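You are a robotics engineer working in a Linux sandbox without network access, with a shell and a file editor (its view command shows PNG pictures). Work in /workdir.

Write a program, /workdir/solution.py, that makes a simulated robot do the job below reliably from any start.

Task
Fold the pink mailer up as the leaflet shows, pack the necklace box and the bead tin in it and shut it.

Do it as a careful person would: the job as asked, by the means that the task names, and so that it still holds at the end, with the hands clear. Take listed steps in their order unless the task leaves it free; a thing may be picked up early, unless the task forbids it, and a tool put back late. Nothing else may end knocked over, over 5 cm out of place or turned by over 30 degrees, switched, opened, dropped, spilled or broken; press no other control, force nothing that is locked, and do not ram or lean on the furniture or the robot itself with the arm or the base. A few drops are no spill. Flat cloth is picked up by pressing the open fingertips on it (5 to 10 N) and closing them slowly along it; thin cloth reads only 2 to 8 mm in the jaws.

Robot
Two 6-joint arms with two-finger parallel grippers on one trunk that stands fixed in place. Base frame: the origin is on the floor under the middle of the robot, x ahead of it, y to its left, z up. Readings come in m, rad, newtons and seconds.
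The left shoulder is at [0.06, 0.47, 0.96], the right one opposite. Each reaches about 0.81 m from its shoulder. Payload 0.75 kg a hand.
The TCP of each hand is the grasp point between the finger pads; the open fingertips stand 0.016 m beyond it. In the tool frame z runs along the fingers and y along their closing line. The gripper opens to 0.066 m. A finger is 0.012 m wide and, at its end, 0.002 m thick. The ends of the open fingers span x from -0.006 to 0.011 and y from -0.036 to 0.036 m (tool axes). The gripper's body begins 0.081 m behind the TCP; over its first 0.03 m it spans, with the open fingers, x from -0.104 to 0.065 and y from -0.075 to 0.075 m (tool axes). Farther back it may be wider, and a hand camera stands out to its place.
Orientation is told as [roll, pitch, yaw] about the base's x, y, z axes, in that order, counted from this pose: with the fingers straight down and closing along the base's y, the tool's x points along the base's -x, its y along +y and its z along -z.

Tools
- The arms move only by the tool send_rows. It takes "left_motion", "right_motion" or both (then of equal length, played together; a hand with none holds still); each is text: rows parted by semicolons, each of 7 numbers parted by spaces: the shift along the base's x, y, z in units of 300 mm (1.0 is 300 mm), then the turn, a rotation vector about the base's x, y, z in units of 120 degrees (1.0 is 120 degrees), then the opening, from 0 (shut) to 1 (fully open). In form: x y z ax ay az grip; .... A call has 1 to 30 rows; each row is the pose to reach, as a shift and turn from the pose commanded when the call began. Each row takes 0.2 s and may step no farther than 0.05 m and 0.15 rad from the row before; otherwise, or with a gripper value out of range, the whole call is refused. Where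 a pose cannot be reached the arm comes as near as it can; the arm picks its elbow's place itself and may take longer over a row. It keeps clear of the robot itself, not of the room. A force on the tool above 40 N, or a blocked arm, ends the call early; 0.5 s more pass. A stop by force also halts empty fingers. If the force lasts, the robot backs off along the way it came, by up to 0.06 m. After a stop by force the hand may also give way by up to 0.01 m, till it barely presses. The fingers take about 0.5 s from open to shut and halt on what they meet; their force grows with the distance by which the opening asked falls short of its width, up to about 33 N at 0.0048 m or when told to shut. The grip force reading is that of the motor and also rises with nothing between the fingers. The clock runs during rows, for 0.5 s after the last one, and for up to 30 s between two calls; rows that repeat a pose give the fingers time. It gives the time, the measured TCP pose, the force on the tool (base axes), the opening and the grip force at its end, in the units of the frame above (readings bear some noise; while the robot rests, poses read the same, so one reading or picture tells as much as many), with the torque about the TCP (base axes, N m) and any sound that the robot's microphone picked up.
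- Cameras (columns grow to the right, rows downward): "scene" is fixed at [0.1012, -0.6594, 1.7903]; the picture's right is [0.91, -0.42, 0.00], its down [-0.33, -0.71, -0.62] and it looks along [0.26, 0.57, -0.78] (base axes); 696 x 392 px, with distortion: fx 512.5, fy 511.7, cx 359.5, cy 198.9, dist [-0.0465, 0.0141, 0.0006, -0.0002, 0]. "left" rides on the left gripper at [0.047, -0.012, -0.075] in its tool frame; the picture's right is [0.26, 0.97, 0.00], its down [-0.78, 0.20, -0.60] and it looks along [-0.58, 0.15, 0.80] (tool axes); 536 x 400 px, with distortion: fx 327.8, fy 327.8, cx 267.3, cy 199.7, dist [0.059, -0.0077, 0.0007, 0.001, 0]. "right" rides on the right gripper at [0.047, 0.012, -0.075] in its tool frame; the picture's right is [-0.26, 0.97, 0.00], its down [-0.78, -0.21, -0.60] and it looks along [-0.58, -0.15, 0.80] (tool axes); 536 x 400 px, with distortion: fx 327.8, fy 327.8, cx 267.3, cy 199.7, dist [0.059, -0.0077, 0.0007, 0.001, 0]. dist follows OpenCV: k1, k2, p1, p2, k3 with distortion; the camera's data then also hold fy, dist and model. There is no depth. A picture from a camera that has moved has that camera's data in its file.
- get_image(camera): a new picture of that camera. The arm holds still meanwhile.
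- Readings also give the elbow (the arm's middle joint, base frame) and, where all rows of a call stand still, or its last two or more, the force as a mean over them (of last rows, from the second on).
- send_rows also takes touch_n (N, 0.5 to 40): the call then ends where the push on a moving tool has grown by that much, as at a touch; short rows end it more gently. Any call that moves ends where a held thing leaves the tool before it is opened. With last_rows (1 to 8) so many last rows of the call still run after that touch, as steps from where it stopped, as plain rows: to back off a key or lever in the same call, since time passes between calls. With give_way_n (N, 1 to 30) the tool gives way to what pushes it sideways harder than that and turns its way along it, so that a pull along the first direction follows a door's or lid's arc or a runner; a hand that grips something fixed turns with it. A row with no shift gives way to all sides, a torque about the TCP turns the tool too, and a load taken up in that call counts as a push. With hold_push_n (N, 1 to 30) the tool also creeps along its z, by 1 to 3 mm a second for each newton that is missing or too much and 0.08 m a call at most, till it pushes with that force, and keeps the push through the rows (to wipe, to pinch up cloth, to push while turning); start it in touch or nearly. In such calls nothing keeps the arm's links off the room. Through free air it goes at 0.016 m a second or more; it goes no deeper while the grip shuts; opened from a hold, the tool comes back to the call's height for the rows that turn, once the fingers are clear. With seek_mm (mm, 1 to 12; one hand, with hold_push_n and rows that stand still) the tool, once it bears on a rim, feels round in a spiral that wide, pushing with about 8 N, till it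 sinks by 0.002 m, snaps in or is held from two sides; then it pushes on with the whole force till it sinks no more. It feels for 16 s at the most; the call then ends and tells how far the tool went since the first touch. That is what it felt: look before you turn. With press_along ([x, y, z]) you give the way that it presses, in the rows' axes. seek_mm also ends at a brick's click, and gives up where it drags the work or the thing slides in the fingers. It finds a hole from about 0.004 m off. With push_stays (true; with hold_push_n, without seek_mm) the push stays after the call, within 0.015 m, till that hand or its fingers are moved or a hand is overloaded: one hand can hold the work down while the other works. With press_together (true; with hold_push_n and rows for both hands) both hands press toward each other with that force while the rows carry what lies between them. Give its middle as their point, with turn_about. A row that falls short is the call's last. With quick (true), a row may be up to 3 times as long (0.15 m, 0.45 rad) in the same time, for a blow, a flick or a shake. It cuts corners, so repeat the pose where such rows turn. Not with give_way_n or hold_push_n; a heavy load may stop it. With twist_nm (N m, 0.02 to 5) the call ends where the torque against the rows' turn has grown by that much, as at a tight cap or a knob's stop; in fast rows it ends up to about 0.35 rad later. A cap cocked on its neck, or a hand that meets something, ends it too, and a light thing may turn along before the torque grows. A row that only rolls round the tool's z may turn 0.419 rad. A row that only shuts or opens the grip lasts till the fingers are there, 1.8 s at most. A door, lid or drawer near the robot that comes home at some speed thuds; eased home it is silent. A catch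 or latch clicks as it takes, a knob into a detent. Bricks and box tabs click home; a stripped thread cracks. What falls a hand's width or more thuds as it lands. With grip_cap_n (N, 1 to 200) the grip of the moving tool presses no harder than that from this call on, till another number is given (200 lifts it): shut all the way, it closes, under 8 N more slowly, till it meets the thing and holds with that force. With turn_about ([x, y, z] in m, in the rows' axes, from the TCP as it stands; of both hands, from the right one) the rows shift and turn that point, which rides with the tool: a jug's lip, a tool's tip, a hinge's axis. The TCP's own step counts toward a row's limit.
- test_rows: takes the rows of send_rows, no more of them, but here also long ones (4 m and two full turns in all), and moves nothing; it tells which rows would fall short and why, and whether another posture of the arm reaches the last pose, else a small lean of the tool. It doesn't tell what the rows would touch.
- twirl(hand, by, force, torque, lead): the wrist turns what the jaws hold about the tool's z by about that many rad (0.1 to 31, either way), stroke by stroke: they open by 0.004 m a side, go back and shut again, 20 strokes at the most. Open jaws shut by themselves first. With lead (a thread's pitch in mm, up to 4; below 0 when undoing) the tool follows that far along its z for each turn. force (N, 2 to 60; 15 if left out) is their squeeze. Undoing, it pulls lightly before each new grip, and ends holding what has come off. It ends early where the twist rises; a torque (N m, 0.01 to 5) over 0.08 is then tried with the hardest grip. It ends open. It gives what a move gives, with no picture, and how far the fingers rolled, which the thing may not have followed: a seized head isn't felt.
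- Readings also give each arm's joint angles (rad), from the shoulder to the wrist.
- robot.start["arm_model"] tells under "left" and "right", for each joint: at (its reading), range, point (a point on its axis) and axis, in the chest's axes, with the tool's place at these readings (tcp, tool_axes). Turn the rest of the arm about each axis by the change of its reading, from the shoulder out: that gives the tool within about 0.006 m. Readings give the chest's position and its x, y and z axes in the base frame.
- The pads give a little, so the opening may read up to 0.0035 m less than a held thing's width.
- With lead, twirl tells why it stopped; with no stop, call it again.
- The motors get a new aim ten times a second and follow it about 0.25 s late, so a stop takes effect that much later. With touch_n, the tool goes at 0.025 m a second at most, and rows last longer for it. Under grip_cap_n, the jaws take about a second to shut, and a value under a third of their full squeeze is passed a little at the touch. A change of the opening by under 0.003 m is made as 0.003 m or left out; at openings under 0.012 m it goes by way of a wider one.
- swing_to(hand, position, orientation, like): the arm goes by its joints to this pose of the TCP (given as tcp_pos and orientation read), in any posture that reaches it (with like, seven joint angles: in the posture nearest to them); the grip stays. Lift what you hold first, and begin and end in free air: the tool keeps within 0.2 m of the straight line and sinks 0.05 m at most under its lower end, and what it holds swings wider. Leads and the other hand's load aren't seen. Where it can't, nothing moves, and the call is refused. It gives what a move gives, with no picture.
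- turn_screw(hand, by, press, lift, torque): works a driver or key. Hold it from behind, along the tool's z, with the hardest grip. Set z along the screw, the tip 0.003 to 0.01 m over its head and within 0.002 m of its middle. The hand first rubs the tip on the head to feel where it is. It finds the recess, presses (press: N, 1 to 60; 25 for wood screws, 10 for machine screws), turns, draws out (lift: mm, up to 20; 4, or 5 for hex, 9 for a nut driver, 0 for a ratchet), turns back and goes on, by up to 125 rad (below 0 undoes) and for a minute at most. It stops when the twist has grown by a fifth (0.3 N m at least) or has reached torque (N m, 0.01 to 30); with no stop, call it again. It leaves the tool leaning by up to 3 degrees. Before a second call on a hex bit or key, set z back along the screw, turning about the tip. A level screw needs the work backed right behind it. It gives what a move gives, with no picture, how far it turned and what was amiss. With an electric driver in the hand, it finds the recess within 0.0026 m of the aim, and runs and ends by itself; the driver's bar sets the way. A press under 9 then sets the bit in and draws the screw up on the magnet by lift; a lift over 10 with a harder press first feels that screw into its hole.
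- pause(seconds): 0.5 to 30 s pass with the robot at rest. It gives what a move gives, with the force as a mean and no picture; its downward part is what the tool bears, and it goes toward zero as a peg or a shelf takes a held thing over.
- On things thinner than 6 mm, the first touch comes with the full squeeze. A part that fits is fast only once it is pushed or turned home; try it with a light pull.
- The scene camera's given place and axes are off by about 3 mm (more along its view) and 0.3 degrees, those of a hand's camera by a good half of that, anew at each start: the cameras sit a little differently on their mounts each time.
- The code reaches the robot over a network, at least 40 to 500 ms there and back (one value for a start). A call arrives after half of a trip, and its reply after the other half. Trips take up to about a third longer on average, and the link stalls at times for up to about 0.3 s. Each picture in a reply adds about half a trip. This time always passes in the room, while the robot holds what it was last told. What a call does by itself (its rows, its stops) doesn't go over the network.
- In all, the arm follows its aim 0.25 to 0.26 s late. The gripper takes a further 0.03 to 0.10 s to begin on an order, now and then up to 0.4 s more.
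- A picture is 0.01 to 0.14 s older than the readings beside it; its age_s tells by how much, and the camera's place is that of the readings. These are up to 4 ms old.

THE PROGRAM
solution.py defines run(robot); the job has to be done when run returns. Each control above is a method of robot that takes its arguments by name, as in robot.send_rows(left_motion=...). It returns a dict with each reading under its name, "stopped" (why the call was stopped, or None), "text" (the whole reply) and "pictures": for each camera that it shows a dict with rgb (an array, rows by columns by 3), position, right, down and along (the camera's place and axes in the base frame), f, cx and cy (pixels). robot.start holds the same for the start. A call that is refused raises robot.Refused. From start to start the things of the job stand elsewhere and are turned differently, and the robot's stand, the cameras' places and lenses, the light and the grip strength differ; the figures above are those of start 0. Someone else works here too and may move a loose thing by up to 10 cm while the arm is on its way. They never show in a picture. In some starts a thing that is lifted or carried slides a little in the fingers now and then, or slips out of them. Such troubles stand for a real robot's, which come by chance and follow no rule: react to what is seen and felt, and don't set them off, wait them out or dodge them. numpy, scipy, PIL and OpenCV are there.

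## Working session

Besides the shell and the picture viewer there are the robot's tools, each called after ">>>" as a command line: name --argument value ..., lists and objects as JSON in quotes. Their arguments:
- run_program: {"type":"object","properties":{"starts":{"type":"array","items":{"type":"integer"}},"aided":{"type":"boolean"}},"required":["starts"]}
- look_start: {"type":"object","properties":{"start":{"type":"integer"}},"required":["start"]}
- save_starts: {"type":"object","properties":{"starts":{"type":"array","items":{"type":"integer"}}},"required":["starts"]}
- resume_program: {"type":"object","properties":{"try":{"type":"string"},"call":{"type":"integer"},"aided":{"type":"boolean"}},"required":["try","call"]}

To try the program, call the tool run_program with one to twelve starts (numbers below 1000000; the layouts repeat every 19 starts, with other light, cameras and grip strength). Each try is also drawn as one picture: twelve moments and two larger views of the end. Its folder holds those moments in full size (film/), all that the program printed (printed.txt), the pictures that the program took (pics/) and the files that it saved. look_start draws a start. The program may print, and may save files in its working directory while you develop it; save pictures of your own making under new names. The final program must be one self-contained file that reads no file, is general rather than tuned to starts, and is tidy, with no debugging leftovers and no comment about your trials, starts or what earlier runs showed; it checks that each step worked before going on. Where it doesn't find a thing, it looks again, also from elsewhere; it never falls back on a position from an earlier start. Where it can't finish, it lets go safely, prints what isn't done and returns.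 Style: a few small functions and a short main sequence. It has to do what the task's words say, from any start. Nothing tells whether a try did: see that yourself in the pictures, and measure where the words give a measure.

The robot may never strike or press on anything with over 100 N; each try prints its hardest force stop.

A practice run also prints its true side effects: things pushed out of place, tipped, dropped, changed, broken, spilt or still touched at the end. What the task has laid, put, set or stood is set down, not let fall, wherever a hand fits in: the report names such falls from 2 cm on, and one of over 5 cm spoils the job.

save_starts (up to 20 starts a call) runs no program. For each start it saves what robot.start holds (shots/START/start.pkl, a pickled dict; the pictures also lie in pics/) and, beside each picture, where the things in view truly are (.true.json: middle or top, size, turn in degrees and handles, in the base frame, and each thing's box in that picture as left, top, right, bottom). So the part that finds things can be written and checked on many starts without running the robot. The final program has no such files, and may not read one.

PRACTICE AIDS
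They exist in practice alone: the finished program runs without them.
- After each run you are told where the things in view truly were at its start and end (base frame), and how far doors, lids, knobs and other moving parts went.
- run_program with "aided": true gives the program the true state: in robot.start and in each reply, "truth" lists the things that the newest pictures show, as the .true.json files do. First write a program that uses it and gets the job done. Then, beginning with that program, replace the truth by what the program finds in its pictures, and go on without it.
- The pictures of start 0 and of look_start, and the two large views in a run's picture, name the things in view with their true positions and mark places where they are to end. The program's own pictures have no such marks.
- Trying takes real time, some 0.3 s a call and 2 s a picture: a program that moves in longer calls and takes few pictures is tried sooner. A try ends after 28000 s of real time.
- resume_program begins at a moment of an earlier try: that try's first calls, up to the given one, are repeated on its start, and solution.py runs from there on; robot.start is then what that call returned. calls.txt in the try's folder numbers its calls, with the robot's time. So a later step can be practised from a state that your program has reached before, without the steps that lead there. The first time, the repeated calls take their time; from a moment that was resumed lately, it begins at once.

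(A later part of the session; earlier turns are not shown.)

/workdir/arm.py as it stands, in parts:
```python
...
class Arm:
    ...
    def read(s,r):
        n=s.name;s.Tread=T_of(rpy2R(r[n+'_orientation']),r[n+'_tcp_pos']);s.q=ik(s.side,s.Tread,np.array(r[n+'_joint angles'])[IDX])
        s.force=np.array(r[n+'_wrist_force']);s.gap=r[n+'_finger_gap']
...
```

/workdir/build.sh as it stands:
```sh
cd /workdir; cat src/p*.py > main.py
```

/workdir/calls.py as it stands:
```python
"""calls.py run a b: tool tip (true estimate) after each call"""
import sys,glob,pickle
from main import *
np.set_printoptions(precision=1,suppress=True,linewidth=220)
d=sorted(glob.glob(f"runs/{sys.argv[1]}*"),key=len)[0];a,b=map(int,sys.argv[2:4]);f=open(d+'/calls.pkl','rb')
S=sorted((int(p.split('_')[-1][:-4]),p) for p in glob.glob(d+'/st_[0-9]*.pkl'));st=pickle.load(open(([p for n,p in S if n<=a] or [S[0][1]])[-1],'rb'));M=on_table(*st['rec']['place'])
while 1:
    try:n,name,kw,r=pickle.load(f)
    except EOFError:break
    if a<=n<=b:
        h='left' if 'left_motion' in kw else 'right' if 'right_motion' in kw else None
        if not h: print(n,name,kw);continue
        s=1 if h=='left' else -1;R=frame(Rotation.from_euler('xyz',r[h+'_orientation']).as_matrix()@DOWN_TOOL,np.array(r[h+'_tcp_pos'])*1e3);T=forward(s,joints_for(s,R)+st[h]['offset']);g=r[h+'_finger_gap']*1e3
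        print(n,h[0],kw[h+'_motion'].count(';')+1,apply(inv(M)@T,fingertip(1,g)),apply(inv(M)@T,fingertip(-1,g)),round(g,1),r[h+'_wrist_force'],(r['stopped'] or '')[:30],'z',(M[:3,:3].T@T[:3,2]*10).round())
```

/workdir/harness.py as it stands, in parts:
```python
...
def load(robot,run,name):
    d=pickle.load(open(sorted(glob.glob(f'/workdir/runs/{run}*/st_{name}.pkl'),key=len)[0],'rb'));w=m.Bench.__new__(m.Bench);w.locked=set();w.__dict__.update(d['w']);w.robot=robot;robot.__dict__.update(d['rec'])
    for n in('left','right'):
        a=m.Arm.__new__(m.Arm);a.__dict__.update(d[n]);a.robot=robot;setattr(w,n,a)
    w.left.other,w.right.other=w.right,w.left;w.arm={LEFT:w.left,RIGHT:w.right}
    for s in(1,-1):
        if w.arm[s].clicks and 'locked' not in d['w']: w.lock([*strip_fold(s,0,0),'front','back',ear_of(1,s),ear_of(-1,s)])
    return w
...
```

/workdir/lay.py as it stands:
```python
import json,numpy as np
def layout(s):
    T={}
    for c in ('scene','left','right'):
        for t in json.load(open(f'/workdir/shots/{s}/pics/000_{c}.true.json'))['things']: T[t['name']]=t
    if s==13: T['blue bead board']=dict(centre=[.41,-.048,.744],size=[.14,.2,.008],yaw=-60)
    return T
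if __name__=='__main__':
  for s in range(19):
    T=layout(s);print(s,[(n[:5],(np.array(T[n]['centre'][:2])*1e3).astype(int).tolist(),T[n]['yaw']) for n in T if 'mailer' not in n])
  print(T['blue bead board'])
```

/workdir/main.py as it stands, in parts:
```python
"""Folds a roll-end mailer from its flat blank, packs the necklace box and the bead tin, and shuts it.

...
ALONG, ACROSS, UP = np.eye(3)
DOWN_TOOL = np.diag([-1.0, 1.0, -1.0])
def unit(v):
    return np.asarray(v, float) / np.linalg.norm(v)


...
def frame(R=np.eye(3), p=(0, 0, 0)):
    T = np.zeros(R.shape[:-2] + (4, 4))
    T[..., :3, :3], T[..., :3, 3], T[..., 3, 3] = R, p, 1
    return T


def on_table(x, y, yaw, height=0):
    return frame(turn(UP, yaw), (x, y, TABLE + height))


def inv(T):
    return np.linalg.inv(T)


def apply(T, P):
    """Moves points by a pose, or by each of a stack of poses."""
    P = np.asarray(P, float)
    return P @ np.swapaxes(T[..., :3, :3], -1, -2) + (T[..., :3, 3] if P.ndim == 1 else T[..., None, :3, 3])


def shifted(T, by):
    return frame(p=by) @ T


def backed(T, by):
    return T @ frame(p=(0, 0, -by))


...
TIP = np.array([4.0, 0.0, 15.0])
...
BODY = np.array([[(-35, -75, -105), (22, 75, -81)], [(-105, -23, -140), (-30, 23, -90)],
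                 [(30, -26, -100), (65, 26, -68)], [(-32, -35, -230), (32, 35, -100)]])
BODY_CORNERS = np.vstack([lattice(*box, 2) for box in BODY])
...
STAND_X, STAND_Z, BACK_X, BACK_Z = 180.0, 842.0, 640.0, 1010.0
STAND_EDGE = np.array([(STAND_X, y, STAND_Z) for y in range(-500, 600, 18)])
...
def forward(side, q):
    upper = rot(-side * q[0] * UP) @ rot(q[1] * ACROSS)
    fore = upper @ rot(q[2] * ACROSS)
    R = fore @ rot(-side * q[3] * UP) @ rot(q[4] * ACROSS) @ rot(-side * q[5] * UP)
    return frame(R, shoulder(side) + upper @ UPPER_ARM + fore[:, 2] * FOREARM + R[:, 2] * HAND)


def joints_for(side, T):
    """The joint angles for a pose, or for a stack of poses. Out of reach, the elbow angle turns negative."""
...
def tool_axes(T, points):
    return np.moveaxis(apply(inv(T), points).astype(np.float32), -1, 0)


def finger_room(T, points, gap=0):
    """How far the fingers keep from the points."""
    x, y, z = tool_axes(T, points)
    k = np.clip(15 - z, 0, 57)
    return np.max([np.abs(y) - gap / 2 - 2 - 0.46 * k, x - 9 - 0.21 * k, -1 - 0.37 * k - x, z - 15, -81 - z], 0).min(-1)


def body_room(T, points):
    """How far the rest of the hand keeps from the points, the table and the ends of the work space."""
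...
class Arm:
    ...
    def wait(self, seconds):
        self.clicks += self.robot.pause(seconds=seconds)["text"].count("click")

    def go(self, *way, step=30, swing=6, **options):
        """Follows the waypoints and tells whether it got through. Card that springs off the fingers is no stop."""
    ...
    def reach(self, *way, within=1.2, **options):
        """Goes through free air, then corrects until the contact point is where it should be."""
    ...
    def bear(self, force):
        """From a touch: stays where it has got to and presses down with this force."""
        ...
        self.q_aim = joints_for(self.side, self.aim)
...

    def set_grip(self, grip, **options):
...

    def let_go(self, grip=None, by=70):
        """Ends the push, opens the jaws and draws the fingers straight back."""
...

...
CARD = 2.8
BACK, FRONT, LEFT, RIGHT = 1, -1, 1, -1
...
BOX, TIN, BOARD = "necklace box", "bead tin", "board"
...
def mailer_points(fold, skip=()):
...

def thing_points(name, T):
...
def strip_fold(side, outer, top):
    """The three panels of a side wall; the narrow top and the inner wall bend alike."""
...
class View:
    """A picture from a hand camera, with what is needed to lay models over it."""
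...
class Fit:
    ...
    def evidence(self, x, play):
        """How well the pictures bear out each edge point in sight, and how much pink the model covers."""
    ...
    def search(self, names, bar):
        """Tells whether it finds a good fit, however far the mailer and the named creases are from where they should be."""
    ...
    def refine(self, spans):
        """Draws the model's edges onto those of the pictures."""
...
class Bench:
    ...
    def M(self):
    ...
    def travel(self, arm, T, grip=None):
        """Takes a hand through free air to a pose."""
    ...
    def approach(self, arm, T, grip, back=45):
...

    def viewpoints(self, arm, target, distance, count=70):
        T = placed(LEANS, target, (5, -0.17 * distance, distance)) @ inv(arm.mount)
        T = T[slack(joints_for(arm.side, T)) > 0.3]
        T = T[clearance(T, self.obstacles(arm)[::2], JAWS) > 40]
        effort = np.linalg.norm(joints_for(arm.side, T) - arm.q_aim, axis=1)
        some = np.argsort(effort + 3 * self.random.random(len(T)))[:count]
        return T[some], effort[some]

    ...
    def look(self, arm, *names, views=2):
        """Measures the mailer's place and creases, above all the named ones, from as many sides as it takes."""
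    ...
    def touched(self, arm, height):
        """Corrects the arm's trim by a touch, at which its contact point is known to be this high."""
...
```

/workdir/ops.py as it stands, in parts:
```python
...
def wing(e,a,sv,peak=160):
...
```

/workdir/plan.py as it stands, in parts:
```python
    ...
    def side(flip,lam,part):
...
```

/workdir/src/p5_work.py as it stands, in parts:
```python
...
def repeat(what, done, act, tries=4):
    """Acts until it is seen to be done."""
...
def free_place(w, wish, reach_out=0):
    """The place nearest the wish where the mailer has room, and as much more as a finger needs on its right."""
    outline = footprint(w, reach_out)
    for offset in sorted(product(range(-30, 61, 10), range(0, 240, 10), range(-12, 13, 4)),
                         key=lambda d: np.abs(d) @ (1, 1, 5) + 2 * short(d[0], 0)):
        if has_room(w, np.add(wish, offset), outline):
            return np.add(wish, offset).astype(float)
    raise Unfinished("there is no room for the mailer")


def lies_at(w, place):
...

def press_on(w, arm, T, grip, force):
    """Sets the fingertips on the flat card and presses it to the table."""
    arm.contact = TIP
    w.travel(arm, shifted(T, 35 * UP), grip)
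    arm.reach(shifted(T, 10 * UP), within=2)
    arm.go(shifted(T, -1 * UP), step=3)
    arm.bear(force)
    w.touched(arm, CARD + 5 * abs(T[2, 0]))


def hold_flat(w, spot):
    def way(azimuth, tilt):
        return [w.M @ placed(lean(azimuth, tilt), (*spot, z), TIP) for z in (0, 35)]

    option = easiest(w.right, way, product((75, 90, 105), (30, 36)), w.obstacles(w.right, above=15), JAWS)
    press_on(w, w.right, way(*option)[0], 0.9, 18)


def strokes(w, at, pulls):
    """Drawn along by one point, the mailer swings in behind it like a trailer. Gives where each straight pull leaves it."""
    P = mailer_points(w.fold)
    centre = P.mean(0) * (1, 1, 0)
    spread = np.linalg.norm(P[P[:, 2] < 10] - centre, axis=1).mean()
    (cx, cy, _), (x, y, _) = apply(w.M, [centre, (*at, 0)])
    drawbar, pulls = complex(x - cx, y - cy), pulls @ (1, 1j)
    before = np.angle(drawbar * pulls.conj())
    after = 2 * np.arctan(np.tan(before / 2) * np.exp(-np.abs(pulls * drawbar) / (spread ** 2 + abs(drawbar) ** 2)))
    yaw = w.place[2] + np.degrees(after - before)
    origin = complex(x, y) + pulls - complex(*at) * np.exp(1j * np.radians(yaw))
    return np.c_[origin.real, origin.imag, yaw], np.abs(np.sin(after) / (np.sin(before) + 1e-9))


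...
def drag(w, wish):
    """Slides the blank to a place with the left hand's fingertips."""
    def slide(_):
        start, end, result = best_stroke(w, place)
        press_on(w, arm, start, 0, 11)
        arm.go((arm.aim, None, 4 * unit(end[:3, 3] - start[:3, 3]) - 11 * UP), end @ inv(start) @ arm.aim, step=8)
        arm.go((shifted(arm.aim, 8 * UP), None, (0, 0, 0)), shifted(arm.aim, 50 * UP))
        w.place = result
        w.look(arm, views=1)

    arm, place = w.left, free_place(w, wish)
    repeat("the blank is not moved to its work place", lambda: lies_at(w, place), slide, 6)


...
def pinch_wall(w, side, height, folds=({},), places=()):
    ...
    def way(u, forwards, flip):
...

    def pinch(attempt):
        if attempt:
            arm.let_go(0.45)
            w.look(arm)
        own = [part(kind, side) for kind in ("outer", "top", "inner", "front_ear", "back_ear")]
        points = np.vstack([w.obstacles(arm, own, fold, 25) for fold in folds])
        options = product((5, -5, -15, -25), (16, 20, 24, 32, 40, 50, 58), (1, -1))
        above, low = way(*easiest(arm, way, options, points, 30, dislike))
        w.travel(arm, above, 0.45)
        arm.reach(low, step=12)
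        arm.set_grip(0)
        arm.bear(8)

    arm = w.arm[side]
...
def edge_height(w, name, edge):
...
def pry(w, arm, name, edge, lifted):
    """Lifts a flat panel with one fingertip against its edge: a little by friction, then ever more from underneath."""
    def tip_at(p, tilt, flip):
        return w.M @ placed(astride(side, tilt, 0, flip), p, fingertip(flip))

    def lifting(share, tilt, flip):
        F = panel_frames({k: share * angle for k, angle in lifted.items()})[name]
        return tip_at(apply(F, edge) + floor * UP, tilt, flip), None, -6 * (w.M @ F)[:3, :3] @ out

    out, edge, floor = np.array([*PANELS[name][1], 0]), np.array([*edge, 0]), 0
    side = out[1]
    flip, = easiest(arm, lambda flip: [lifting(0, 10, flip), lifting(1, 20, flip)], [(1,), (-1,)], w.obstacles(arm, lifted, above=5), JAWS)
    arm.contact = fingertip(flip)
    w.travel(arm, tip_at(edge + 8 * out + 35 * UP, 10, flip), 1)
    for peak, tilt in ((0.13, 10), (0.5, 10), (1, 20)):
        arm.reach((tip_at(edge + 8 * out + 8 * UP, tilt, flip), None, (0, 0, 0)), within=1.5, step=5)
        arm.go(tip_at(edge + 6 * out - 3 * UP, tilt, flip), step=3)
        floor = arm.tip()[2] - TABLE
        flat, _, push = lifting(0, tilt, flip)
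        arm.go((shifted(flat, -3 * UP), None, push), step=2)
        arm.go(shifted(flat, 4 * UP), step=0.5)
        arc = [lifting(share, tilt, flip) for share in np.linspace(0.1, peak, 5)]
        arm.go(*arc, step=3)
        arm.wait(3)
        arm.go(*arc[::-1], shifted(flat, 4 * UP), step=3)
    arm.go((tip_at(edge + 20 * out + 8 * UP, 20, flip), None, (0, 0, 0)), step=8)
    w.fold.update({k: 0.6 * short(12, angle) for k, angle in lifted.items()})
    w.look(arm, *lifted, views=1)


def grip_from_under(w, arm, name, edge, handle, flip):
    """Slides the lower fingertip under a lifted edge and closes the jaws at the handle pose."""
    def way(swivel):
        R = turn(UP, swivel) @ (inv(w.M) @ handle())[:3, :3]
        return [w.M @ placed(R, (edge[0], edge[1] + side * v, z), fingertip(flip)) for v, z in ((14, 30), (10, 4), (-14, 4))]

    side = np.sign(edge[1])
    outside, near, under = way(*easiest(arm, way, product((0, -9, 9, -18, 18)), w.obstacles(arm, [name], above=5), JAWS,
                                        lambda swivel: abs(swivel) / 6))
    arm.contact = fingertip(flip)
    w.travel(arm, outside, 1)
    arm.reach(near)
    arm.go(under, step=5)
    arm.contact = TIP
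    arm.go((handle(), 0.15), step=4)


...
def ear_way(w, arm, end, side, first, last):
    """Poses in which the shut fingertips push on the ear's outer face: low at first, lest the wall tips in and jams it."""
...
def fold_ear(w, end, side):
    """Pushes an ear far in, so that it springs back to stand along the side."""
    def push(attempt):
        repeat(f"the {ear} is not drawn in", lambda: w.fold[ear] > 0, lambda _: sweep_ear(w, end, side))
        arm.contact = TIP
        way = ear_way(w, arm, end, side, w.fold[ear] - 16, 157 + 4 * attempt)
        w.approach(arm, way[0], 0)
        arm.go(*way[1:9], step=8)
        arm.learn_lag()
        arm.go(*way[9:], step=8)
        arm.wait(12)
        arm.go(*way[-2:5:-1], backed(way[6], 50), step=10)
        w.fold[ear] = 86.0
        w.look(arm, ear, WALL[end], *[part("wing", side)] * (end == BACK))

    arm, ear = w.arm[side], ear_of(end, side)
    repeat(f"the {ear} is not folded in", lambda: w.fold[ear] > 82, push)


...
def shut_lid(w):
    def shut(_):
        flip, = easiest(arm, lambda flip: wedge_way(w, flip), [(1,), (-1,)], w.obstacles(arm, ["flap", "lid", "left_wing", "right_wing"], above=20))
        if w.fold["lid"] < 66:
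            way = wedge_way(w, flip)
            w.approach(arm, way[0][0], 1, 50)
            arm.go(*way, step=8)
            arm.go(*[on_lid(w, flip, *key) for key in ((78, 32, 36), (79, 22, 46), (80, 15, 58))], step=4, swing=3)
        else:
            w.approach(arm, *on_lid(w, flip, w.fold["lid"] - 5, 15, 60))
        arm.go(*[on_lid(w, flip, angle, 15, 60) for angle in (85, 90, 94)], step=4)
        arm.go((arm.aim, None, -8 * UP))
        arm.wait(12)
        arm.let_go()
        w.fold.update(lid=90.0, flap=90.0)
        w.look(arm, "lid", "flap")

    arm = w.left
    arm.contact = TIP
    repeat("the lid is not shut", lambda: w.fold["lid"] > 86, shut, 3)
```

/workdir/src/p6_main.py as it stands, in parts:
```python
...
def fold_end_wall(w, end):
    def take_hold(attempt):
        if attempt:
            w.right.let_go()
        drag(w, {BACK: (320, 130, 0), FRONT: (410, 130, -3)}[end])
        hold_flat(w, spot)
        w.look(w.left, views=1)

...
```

```bash
cd /workdir && python3 - <<'E'
p='/workdir/src/p5_work.py';s=open(p).read()
s=s.replace("    def push(attempt):\n        repeat(f\"the {ear} is not drawn in\"","    def push(_):\n        repeat(f\"the {ear} is not drawn in\"")
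s=s.replace("        way = ear_way(w, arm, end, side, w.fold[ear] - 16, 157 + 4 * attempt)\n","        peak = 100 if end == BACK and w.fold[ear] < 30 else 157 if w.fold[ear] < 65 else 163\n        way = ear_way(w, arm, end, side, w.fold[ear] - 16, peak)\n")
s=s.replace('''        arm.wait(12)
        arm.go(*way[-2:5:-1], backed(way[6], 50), step=10)
        w.fold[ear] = 86.0
''','''        arm.wait(12)
        arm.go(*way[-2:5:-1], backed(way[6], 50), step=10)
        w.fold[ear] = 0.55 * peak
''').replace('''lambda: w.fold[ear] > 82, push)''','''lambda: w.fold[ear] > 82, push, 5)''')
s=s.replace('''    """Pushes an ear far in, so that it springs back to stand along the side."""''','''    """Pushes an ear far in, so that it springs back to stand along the side. A back ear takes two pushes, round the wing."""''')
s=s.replace("np.abs(d) @ (1, 1, 5) + 2","np.abs(d) @ (1, 1, 15) + 2")
open(p,'w').write(s)
E
sh build.sh; cat > t4.py <<'E'
import sys,glob,pickle
from main import *
np.set_printoptions(precision=0,suppress=True,linewidth=220)
d='runs/'+sys.argv[1];a,b=map(int,sys.argv[2:4]);f=open(d+'/calls.pkl','rb')
S=sorted((int(p.split('_')[-1][:-4]),p) for p in glob.glob(d+'/st_[0-9]*.pkl'));st=pickle.load(open([p for n,p in S if n<=a][-1],'rb'));print(st['w']['place'],st['rec']['place'],np.degrees(st['left']['offset']))
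while 1:
    try:n,name,kw,r=pickle.load(f)
    except EOFError:break
    h='left' if 'left_motion' in kw else 'right' if 'right_motion' in kw else None
    if not a<=n<=b or not h: continue
    s=1 if h=='left' else -1;R=frame(Rotation.from_euler('xyz',r[h+'_orientation']).as_matrix()@DOWN_TOOL,np.array(r[h+'_tcp_pos'])*1e3);T=forward(s,joints_for(s,R)+st[h]['offset'])
    def room(T): P=apply(T,BODY_CORNERS);k=np.maximum(P[:,0]-STAND_X,P[:,2]-STAND_Z).argmin();return round(float(body_room(T,STAND_EDGE))),k//8,P[k]
    print(n,'tcp',T[:3,3],'z',T[:3,2]*10,'x',T[:3,0]*10,'true',*room(T),'read',*room(R),'elbow',np.array(r[h+'_elbow'])*1e3,r[h+'_wrist_force'])
E
python3 t4.py 074_start17 214 222; python3 t4.py 074_start3 226 230; grep -a "leant\|meet the" runs/074_start17/dev.txt | cut -c1-260
```

```text
[401. 210.   0.] [401. 210.   0.] [ 0.  0. -0.  2. -3. -3.]
214 tcp [294. 361. 777.] z [ 4. -7. -6.] x [-9. -1. -4.] true 13 2 [193. 407. 827.] read 9 2 [192. 402. 835.] elbow [ 255.  513. 1192.] [-6.0, 4.7, 12.9]
215 tcp [293. 341. 777.] z [ 4. -7. -6.] x [-9. -1. -4.] true 12 2 [192. 386. 828.] read 8 2 [191. 382. 836.] elbow [ 260.  490. 1191.] [0.1, 7.7, 5.5]
216 tcp [301. 342. 775.] z [ 5. -6. -6.] x [-9. -3. -4.] true 2 2 [192. 366. 824.] read 2 2 [192. 362. 833.] elbow [ 271.  469. 1181.] [14.5, 6.4, 5.5]
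217 tcp [300. 339. 776.] z [ 5. -6. -6.] x [-9. -3. -4.] true 2 2 [191. 365. 824.] read 3 2 [192. 361. 833.] elbow [ 271.  467. 1181.] [13.4, 5.2, 5.2]
218 tcp [301. 343. 782.] z [ 3. -7. -6.] x [-9. -5.  1.] true 18 2 [202. 397. 828.] read 16 2 [200. 392. 836.] elbow [ 243.  488. 1204.] [-2.5, -0.9, -6.5]
219 tcp [313. 348. 785.] z [ 2. -8. -6.] x [-7. -5.  5.] true 26 0 [225. 442. 811.] read 25 0 [220. 437. 818.] elbow [ 249.  504. 1198.] [-10.0, 5.1, 12.2]
220 tcp [330. 350. 790.] z [ 1. -8. -5.] x [-2. -6.  8.] true 10 0 [239. 428. 844.] read 12 0 [235. 426. 853.] elbow [ 253.  507. 1195.] [-8.7, 3.4, 15.0]
221 tcp [345. 350. 793.] z [ 0. -8. -6.] x [ 2. -6.  8.] true 16 0 [260. 443. 836.] read 18 0 [254. 441. 845.] elbow [ 253.  501. 1195.] [-4.3, 6.3, 16.2]
222 tcp [360. 349. 791.] z [-1. -8. -6.] x [ 5. -5.  7.] true 26 0 [283. 410. 852.] read 31 0 [277. 410. 862.] elbow [ 260.  495. 1190.] [-3.3, 6.1, 18.4]
[404. 176.   1.] [400. 181.   1.] [ 0.  0. -0.  1. -2.  2.]
226 tcp [294. 301. 778.] z [ 4. -7. -6.] x [-9. -2. -4.] true 12 2 [192. 345. 828.] read 11 2 [191. 346. 829.] elbow [ 257.  440. 1192.] [-3.9, 3.3, -7.5]
227 tcp [293. 303. 773.] z [ 5. -6. -6.] x [-9. -3. -4.] true 1 2 [184. 328. 824.] read 2 2 [184. 328. 825.] elbow [ 261.  409. 1182.] [6.0, 1.0, 2.3]
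228 tcp [292. 302. 774.] z [ 5. -6. -6.] x [-9. -3. -4.] true 0 2 [184. 326. 825.] read 2 2 [183. 327. 826.] elbow [ 261.  408. 1182.] [3.2, -3.7, -0.6]
229 tcp [301. 306. 783.] z [ 3. -7. -6.] x [-9. -5.  1.] true 18 2 [201. 359. 829.] read 17 2 [200. 361. 830.] elbow [ 240.  449. 1206.] [-5.2, -0.1, -7.7]
230 tcp [319. 311. 784.] z [ 2. -8. -6.] x [-6. -6.  5.] true 28 0 [229. 402. 812.] read 29 0 [229. 404. 812.] elbow [ 248.  469. 1202.] [-7.4, -4.5, 4.3]
   !! 216 ["left hand out of reach, approached as far as the arm can: row 3 (row 3: the arm would meet the robot's body; short by 0.002 m and 0.14 rad)", 'the left wrist leant on something, up to 16 N']
   !! 217 ["left hand out of reach, approached as far as the arm can: row 1 (row 1: the arm would meet the robot's body; short by 0.006 m and 0.017 rad)", 'the left wrist leant on something, up to 25 N']
   !! 218 ['the left wrist leant on something, up to 23 N']
```

```bash
cd /workdir && sed -i 's/FRONT: (410, 130, -3)/FRONT: (422, 130, -3)/' src/p6_main.py && sh build.sh; for s in 3 4 6 7 9 11 12 17; do echo -n "$s: "; grep -aE '^[a-z_]+ #|^   see' runs/074_start$s/dev.txt | awk '/^   see/{printf ".";next} {n=$1; sub(/raise_end_wall/,"WALL",n); sub(/fold_ear/,"EAR",n); sub(/sweep_ear/,"sw",n); sub(/square_wall/,"SQ",n); sub(/raise_side/,"RAISE",n); sub(/roll_in/,"ROLL",n); sub(/press_top/,"top",n); sub(/pinch_wall/,"pin",n); sub(/swing_by_grip/,"swing",n); sub(/hold_flat/,"hold",n); sub(/pack_once/,"PACK",n); printf " %s",n}'; echo; done; python3 calls.py 074_start11 208 214; python3 calls.py 074_start7 808 814
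```

```text
3:  drag.... hold. WALL pry.. drag. hold. WALL pry.. EAR.. EAR. SQ.. SQ. RAISE pry.. ROLL. top pin carry pin. EAR sw. sw.. EAR sw.. RAISE pry.. carry pin. ROLL.. ROLL. top carry pin.. PACK. PACK... pin. fold_flap swing.. fold_wing swing.. pin..... fold_wing.. shut_lid.
4:  drag... hold. WALL pry.. drag. hold. WALL pry.. EAR. EAR. SQ. SQ. RAISE pry.. ROLL. top pin carry pin. EAR sw..... EAR sw.... RAISE pry.. ROLL. top carry pin...... PACK......
6:  drag. hold. WALL pry.. drag.. hold. WALL pry.. EAR. EAR... SQ........
7:  drag.... hold. WALL pry.. drag. hold. WALL pry.. EAR. EAR. SQ. SQ. RAISE pry.. ROLL. top pin carry pin. EAR sw... EAR sw.. RAISE pry. pry.. carry pin. ROLL.. top carry pin.. PACK. PACK. pin. fold_flap swing. fold_wing swing... pin.... fold_wing.....
9:  drag.... hold. WALL pry.. drag.. hold. WALL pry.. EAR. EAR. SQ.. SQ. RAISE pry.. ROLL. top pin carry pin. EAR sw... EAR sw.. RAISE pry.. ROLL. top carry pin.. PACK. PACK. pin. fold_flap swing. fold_wing swing.. pin.....
11:  drag.. hold. WALL pry.. drag. hold. WALL pry.. EAR.. EAR. SQ.. SQ. RAISE pry.. ROLL. top pin carry pin. EAR sw.. EAR sw.. RAISE pry.. carry pin. ROLL. top carry pin.. PACK. PACK. PACK. pin. fold_flap swing. fold_wing swing...... pin. fold_wing swing....... shut_lid.
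12:  drag..... hold. WALL pry.. drag. hold. WALL pry.. EAR. EAR. SQ.. SQ. RAISE pry.. ROLL. top pin carry pin.. EAR sw... EAR sw... RAISE pry.. carry pin.. ROLL. top carry pin.....
17:  drag. hold. WALL pry.. drag. hold. WALL pry... EAR. EAR. SQ. SQ. RAISE pry.. ROLL. top pin carry pin.. EAR sw.... sw...... EAR sw...... RAISE pry.. carry pin.... ROLL.....
208 l 1 [-95.2 170.8  29.7] [-108.7  126.3   76.1] 65.7 [0.1, 1.3, -5.1]  z [ 4. -7. -6.]
209 l 1 [-95.9 170.2  30.2] [-109.5  125.7   76.6] 65.7 [1.8, 1.2, -8.9]  z [ 4. -7. -6.]
210 l 1 [-98.9 165.2   4.2] [-112.3  120.8   50.7] 65.7 [-1.7, 2.1, 6.1]  z [ 4. -7. -6.]
211 l 1 [-96.6 165.3   4. ] [-110.3  121.    50.5] 65.7 [-2.9, 1.4, 5.5]  z [ 4. -7. -6.]
212 l 5 [-92.9 154.7   3.5] [-104.1  109.9   49.3] 65.0 [0.1, -1.3, -3.7] stopped in row 5 (left hand):  z [ 4. -7. -6.]
213 r 1 [ -48.1 -204.6    5.4] [   8.8 -188.4    5.4] 59.1 [3.7, 6.1, 9.7]  z [-1.  5. -9.]
214 l 4 [-97.2 124.7  20.9] [-97.1 117.9  27.7] 9.6 [2.3, 0.5, 3.8]  z [ 6. -6. -6.]
808 r 1 [ 15.2 -45.7  32.1] [14.4  3.4 32.8] 49.1 [0.8, 3.9, 17.7]  z [ 4.  0. -9.]
809 r 1 [ 14.8 -45.6  31.6] [13.7  3.1 32.1] 48.7 [-1.6, -6.1, 17.5]  z [ 4.  0. -9.]
810 r 1 [ 14.4 -45.7  31.4] [13.8  2.9 32. ] 48.6 [2.1, 1.0, 19.1]  z [ 4.  0. -9.]
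811 r 5 [ 17.  -41.6  21.8] [15.8  7.1 22.5] 48.7 [-2.9, -7.3, 25.9]  z [ 4.  0. -9.]
812 r 1 [  9.6 -50.6   3.4] [9.  5.9 3.7] 56.6 [-2.2, -6.8, 0.2] stopped in row 1 (right hand): z [ 3.  0. -9.]
813 r 8 [ 11.9 -41.2  79.3] [10.  15.4 80. ] 56.6 [-0.4, -0.9, -6.3]  z [  3.   0. -10.]
814 r 9 [  7.  -31.  158.9] [  5.5  34.7 160. ] 65.7 [-5.1, -15.7, -1.0]  z [ 4.  0. -9.]
```

```bash
cd /workdir && cat > t5.py <<'E'
from harness import *
import re
for d in sorted(glob.glob('runs/074*')+glob.glob('runs/062*')):
    out=[];op=None;prev=None
    for l in open(d+'/dev.txt'):
        g=re.match(r'   calib #\d+ True M\[(.*?)\]',l)
        if g: prev=np.array(g[1].split(),float)
        if re.match(r'[a-z_]+ #',l): op=l.split()[0]
        g=re.match(r'   see #\d+ l(\d) M(-?\d+),(-?\d+),(-?\d+)(?: plan\[(.*?)\])?',l)
        if g:
            now=np.array(g.groups()[1:4],float);pl=np.array(g[5].split(),float) if g[5] else np.zeros(3)
            if op=='drag' and g[1]=='1': out.append(f'{np.linalg.norm((now-prev)[:2]):.0f}mm {now[2]+pl[2]-prev[2]:.0f}>{now[2]-prev[2]:.0f}')
            prev=now
    print(d[5:],out)
E
python3 t5.py; grep -ah "spot" runs/074*/dev.txt | grep -v board | awk '{print $3,$4,$5,$6,$7,$8,$9,$10,$11,$12,$13}' | sed 's/necklace //;s/bead //' | tr '\n' ';' | cut -c1-2500
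```

```text
062_start1 ['160mm -41>-18', '84mm -23>-12', '52mm -11>-6', '25mm -5>-2', '107mm 2>-15', '24mm 17>13', '17mm 4>3']
062_start10 ['89mm -4>-3', '7mm -1>0']
062_start2 ['89mm -23>-11', '35mm -12>-6', '19mm -6>-5']
062_start5 ['129mm -30>-12', '79mm -18>-6', '49mm -12>-6', '18mm -6>-2', '84mm -7>-4']
062_start8 ['62mm 8>2', '12mm 4>4', '81mm 0>1']
074_start11 ['116mm -3>-4', '13mm 0>0', '87mm -3>-3']
074_start12 ['112mm -27>-12', '64mm -15>-6', '21mm -9>-5', '21mm -4>-3', '91mm -6>-3']
074_start17 ['59mm 4>2', '90mm -3>0']
074_start3 ['97mm -27>-14', '31mm -11>-11', '22mm -2>-2', '84mm -1>1']
074_start4 ['54mm -21>-11', '33mm -8>-8', '10mm -2>-1', '77mm -4>-2']
074_start6 ['60mm -9>-6', '90mm -18>-15', '12mm -3>-4']
074_start7 ['105mm -29>-17', '26mm -11>-9', '21mm -2>-2', '80mm -2>-1']
074_start9 ['104mm -24>-12', '49mm -11>-4', '27mm -7>-3', '70mm -7>-6', '23mm 1>1']
box True [ 316. -211. 748.] [3. 1. 0.] 2;box False [ 316. -211. 748.]    ;box True [ 316. -211. 748.] [5. 1. 0.] -1;box True [ 316. -211. 748.] [4. 4. 0.] 2;box True [337. 62. 743.] [ 1.4 -0.4 -0.2] 0;tin True [ 341. -111. 748.] [4. 3. 0.] -76;tin True [ 341. -111. 748.] [5. 3. 0.] -76;tin True [321. 122. 743.] [ 3.3 4.2 -0.2] 64;box True [ 288. -219. 748.] [ 4. -3. 0.];box True [ 288. -219. 748.] [ 4. -5. 0.];box True [333. 66. 743.] [ 2.4 -7.6 -0.2] 1;tin True [ 296. -115. 748.] [ 2. -6. 0.];tin True [ 296. -115. 748.] [ 3. -5. 0.];tin True [314. 126. 743.] [ 4.4 -3.2 -0.2] -10;box True [ 384. -235. 748.] [-1. -4. 0.] -3;box True [ 384. -235. 748.] [-1. -4. 0.] -3;box True [ 309. -244. 748.] [ 4. 10. 0.];box True [ 309. -244. 748.] [5. 9. 0.] -3;box True [336. 58. 743.] [ 3.6 7.2 -0.2] -1;tin True [ 315. -142. 748.] [5. 8. 0.] -85;tin True [ 315. -142. 748.] [5. 8. 0.] -85;tin True [317. 130. 743.]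 [ 1.5 8.2 -0.2] -10;box True [ 331. -176. 748.] [-1. -4. 0.] 1;box True [ 331. -176. 748.] [-2. -3. 0.] 1;box True [342. 63. 743.] [ 1.1 -1.3 -0.2] 0;tin True [ 348. -285. 748.] [-4. -2. 0.] 82;tin True [ 348. -285. 748.] [-3. -3. 0.] 82;tin True [335. 123. 743.] [-0.3 -2.6 -0.2] 12 ;
```

```bash
cd /workdir && sed -i 's/spread = np.linalg.norm(P\[P\[:, 2\] < 10\] - centre, axis=1).mean()/spread = 1.4 * np.linalg.norm(P[P[:, 2] < 10] - centre, axis=1).mean()/' src/p5_work.py && sh build.sh && cat > t6.py <<'E'
import sys,glob,pickle,re
from main import *
from lay import layout
np.set_printoptions(precision=0,suppress=True,linewidth=220)
for d in sorted(glob.glob('runs/'+sys.argv[1])):
    L=layout(int(d.split('start')[1])%19);f=open(d+'/calls.pkl','rb');txt=open(d+'/dev.txt').read();ops=[(int(n),o) for o,n in re.findall(r'^([a-z_]+) #(\d+)',txt,re.M)]
    g=re.search(r'pack_once #(\d+)',txt);stop=int(g[1]) if g else 9999
    P=np.vstack([thing_points(k,on_table(L[k]['centre'][0]*1e3,L[k]['centre'][1]*1e3,L[k]['yaw']+90,8)) for k in(BOX,TIN)]);st=pickle.load(open(d+'/st_s3.pkl','rb'));res={}
    while 1:
        try:n,name,kw,r=pickle.load(f)
        except EOFError:break
        if n>=stop: break
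        if 'right_motion' not in kw: continue
        R=frame(Rotation.from_euler('xyz',r['right_orientation']).as_matrix()@DOWN_TOOL,np.array(r['right_tcp_pos'])*1e3);T=forward(-1,joints_for(-1,R)+st['right']['offset'])
        X=tool_axes(T,P);b=min(np.max([np.maximum(lo-p,p-hi) for p,lo,hi in zip(X,*box.tolist())],0).min() for box in BODY);fi=finger_room(T,P,r['right_finger_gap']*1e3)
        if min(b,fi)<15: o=[o for k,o in ops if k<n][-1];res[o]=np.minimum(res.get(o,(99,99)),(b,fi))
    print(d[5:],res)
E
python3 t6.py '074*'; python3 t6.py '062*5'
```

```text
074_start11 {'hold_flat': array([14., 14.]), 'pry': array([11., -1.])}
074_start12 {'hold_flat': array([13., 20.]), 'pinch_wall': array([15., 20.]), 'pry': array([9., 3.])}
074_start17 {'hold_flat': array([14., 49.]), 'pry': array([10.,  6.])}
074_start3 {'sweep_ear': array([ 9., 56.])}
074_start4 {'pry': array([11., 14.])}
074_start6 {}
074_start7 {'sweep_ear': array([12., 82.]), 'pry': array([11., -5.])}
074_start9 {'hold_flat': array([17., 14.]), 'sweep_ear': array([10., 63.]), 'pry': array([13., -3.])}
062_start5 {'pry': array([12., -4.])}
```

```bash
cd /workdir && python3 - <<'E'
p='/workdir/src/p4_bench.py';s=open(p).read()
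s=s.replace('''    def viewpoints(self''','''    def arrive(self, arm, T, grip):
        """Takes a hand to the loose mailer, and tells whether that has stayed in its place meanwhile."""
        self.travel(arm, T, grip)
        place, fit = self.place, self.fit([View(arm)])
        fit.refine((12, 7, 4))
        found, _ = fit.evidence(fit.x, 2)
        if found.sum() < 0.5 * len(found) or np.abs(fit.x[:3] - place).max() > 10:
            self.look(arm)
            if np.abs(self.place - place).max() > 6:
                return False
            self.travel(arm, T, grip)
        return True

    def viewpoints(self''')
open(p,'w').write(s)
p='/workdir/src/p5_work.py';s=open(p).read()
old=s[s.index("def press_on("):s.index("def hold_flat")]
new='''def press_on(w, arm, T, grip, force):
    """Sets the fingertips on the flat card and presses it to the table, unless it has been moved."""
    arm.contact = TIP
    if w.arrive(arm, shifted(T, 60 * UP), 1):
        arm.reach((shifted(T, 10 * UP), grip), within=2, step=15)
        arm.go(shifted(T, -1 * UP), step=3)
        arm.bear(force)
        w.touched(arm, CARD + 5 * abs(T[2, 0]))


'''
s=s.replace(old,new)
s=s.replace('''        arm.go((arm.aim, None, 4 * unit(end[:3, 3] - start[:3, 3]) - 11 * UP), end @ inv(start) @ arm.aim, step=8)
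        arm.go((shifted(arm.aim, 8 * UP), None, (0, 0, 0)), shifted(arm.aim, 50 * UP))
        w.place = result
        w.look(arm, views=1)
''','''        if arm.push.any():
            arm.go((arm.aim, None, 4 * unit(end[:3, 3] - start[:3, 3]) - 11 * UP), end @ inv(start) @ arm.aim, step=8)
            arm.go((shifted(arm.aim, 8 * UP), None, (0, 0, 0)), shifted(arm.aim, 50 * UP))
            w.place = result
            w.look(arm, views=1)
''').replace("lambda: lies_at(w, place), slide, 6)","lambda: lies_at(w, place), slide, 8)")
s=s.replace('''        w.travel(arm, above, 0.45)
        arm.reach(low, step=12)
        arm.set_grip(0)
        arm.bear(8)
''','''        if w.arrive(arm, above, 1):
            arm.set_grip(0.45)
            arm.reach(low, step=12)
            arm.set_grip(0)
            arm.bear(8)
''').replace('''        if attempt:
            arm.let_go(0.45)
            w.look(arm)
        own =''','''        if arm.push.any():
            arm.let_go(0.45)
            w.look(arm)
        own =''').replace("    def pinch(attempt):","    def pinch(_):")
s=s.replace('''            w.approach(arm, way[0][0], 1, 50)
            arm.go(*way, step=8)
''','''            if not w.arrive(arm, backed(way[0][0], 50), 1):
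                return
            arm.reach(way[0][0])
            arm.go(*way, step=8)
''').replace("lambda: w.fold[\"lid\"] > 86, shut, 3)","lambda: w.fold[\"lid\"] > 86, shut)")
s=s.replace("edge + 20 * out + 8 * UP, 20","edge + 12 * out + 8 * UP, 20")
s=s.replace("for v, z in ((14, 30), (10, 4), (-14, 4))]","for v, z in ((14, 30), (10, low), (-14, low))]").replace("    side = np.sign(edge[1])\n","    side, low = np.sign(edge[1]), np.clip(0.35 * edge_height(w, name, edge), 4, 8)\n")
open(p,'w').write(s)
E
sh build.sh; cat > t7.py <<'E'
from main import *
from lay import layout
class W: pass
for s in range(19):
    L=layout(s);P=lambda t,z:on_table(t['centre'][0]*1e3,t['centre'][1]*1e3,t['yaw']+90,z);T={BOX:P(L[BOX],8),TIN:P(L[TIN],8)};w=W()
    w.things={BOARD:on_table(*(.61*T[BOX][:2,3]+.39*T[TIN][:2,3]),L[TIN]['yaw']+90)};t=L['pink mailer'];w.fold={}
    r=apply(on_table(t['centre'][0]*1e3,t['centre'][1]*1e3,t['yaw']+90),mailer_points({}))[:,0];w.table_span=r.min()+15,r.max()+10
    o=[free_place(w,(320,130,0))];w.fold=dict(back=90);o+=[free_place(w,(422,130,-3))];w.fold=dict(back=90,front=90,**strip_fold(1,90,90));o+=[free_place(w,(300,130,12),15)]
    if o[-1][1]>150: print(s,np.array(o).astype(int).tolist(),np.round(w.table_span))
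E
python3 t7.py
```

```text
1 [[300, 160, 0], [422, 230, -3], [300, 240, 12]] [292. 748.]
2 [[320, 150, 0], [422, 130, -3], [300, 170, 12]] [232. 690.]
3 [[320, 180, 0], [422, 170, -3], [300, 190, 12]] [196. 655.]
7 [[320, 150, 0], [422, 140, -3], [300, 170, 12]] [209. 668.]
8 [[320, 150, 0], [422, 140, -3], [300, 160, 12]] [213. 653.]
11 [[320, 200, 0], [422, 170, -3], [310, 210, 12]] [307. 735.]
12 [[320, 200, 0], [422, 180, -3], [300, 220, 12]] [213. 672.]
13 [[320, 260, 0], [422, 320, -3], [300, 280, 12]] [207. 662.]
15 [[320, 130, 0], [422, 170, -3], [310, 160, 12]] [301. 759.]
17 [[320, 190, 0], [422, 220, -3], [300, 200, 12]] [246. 676.]
```

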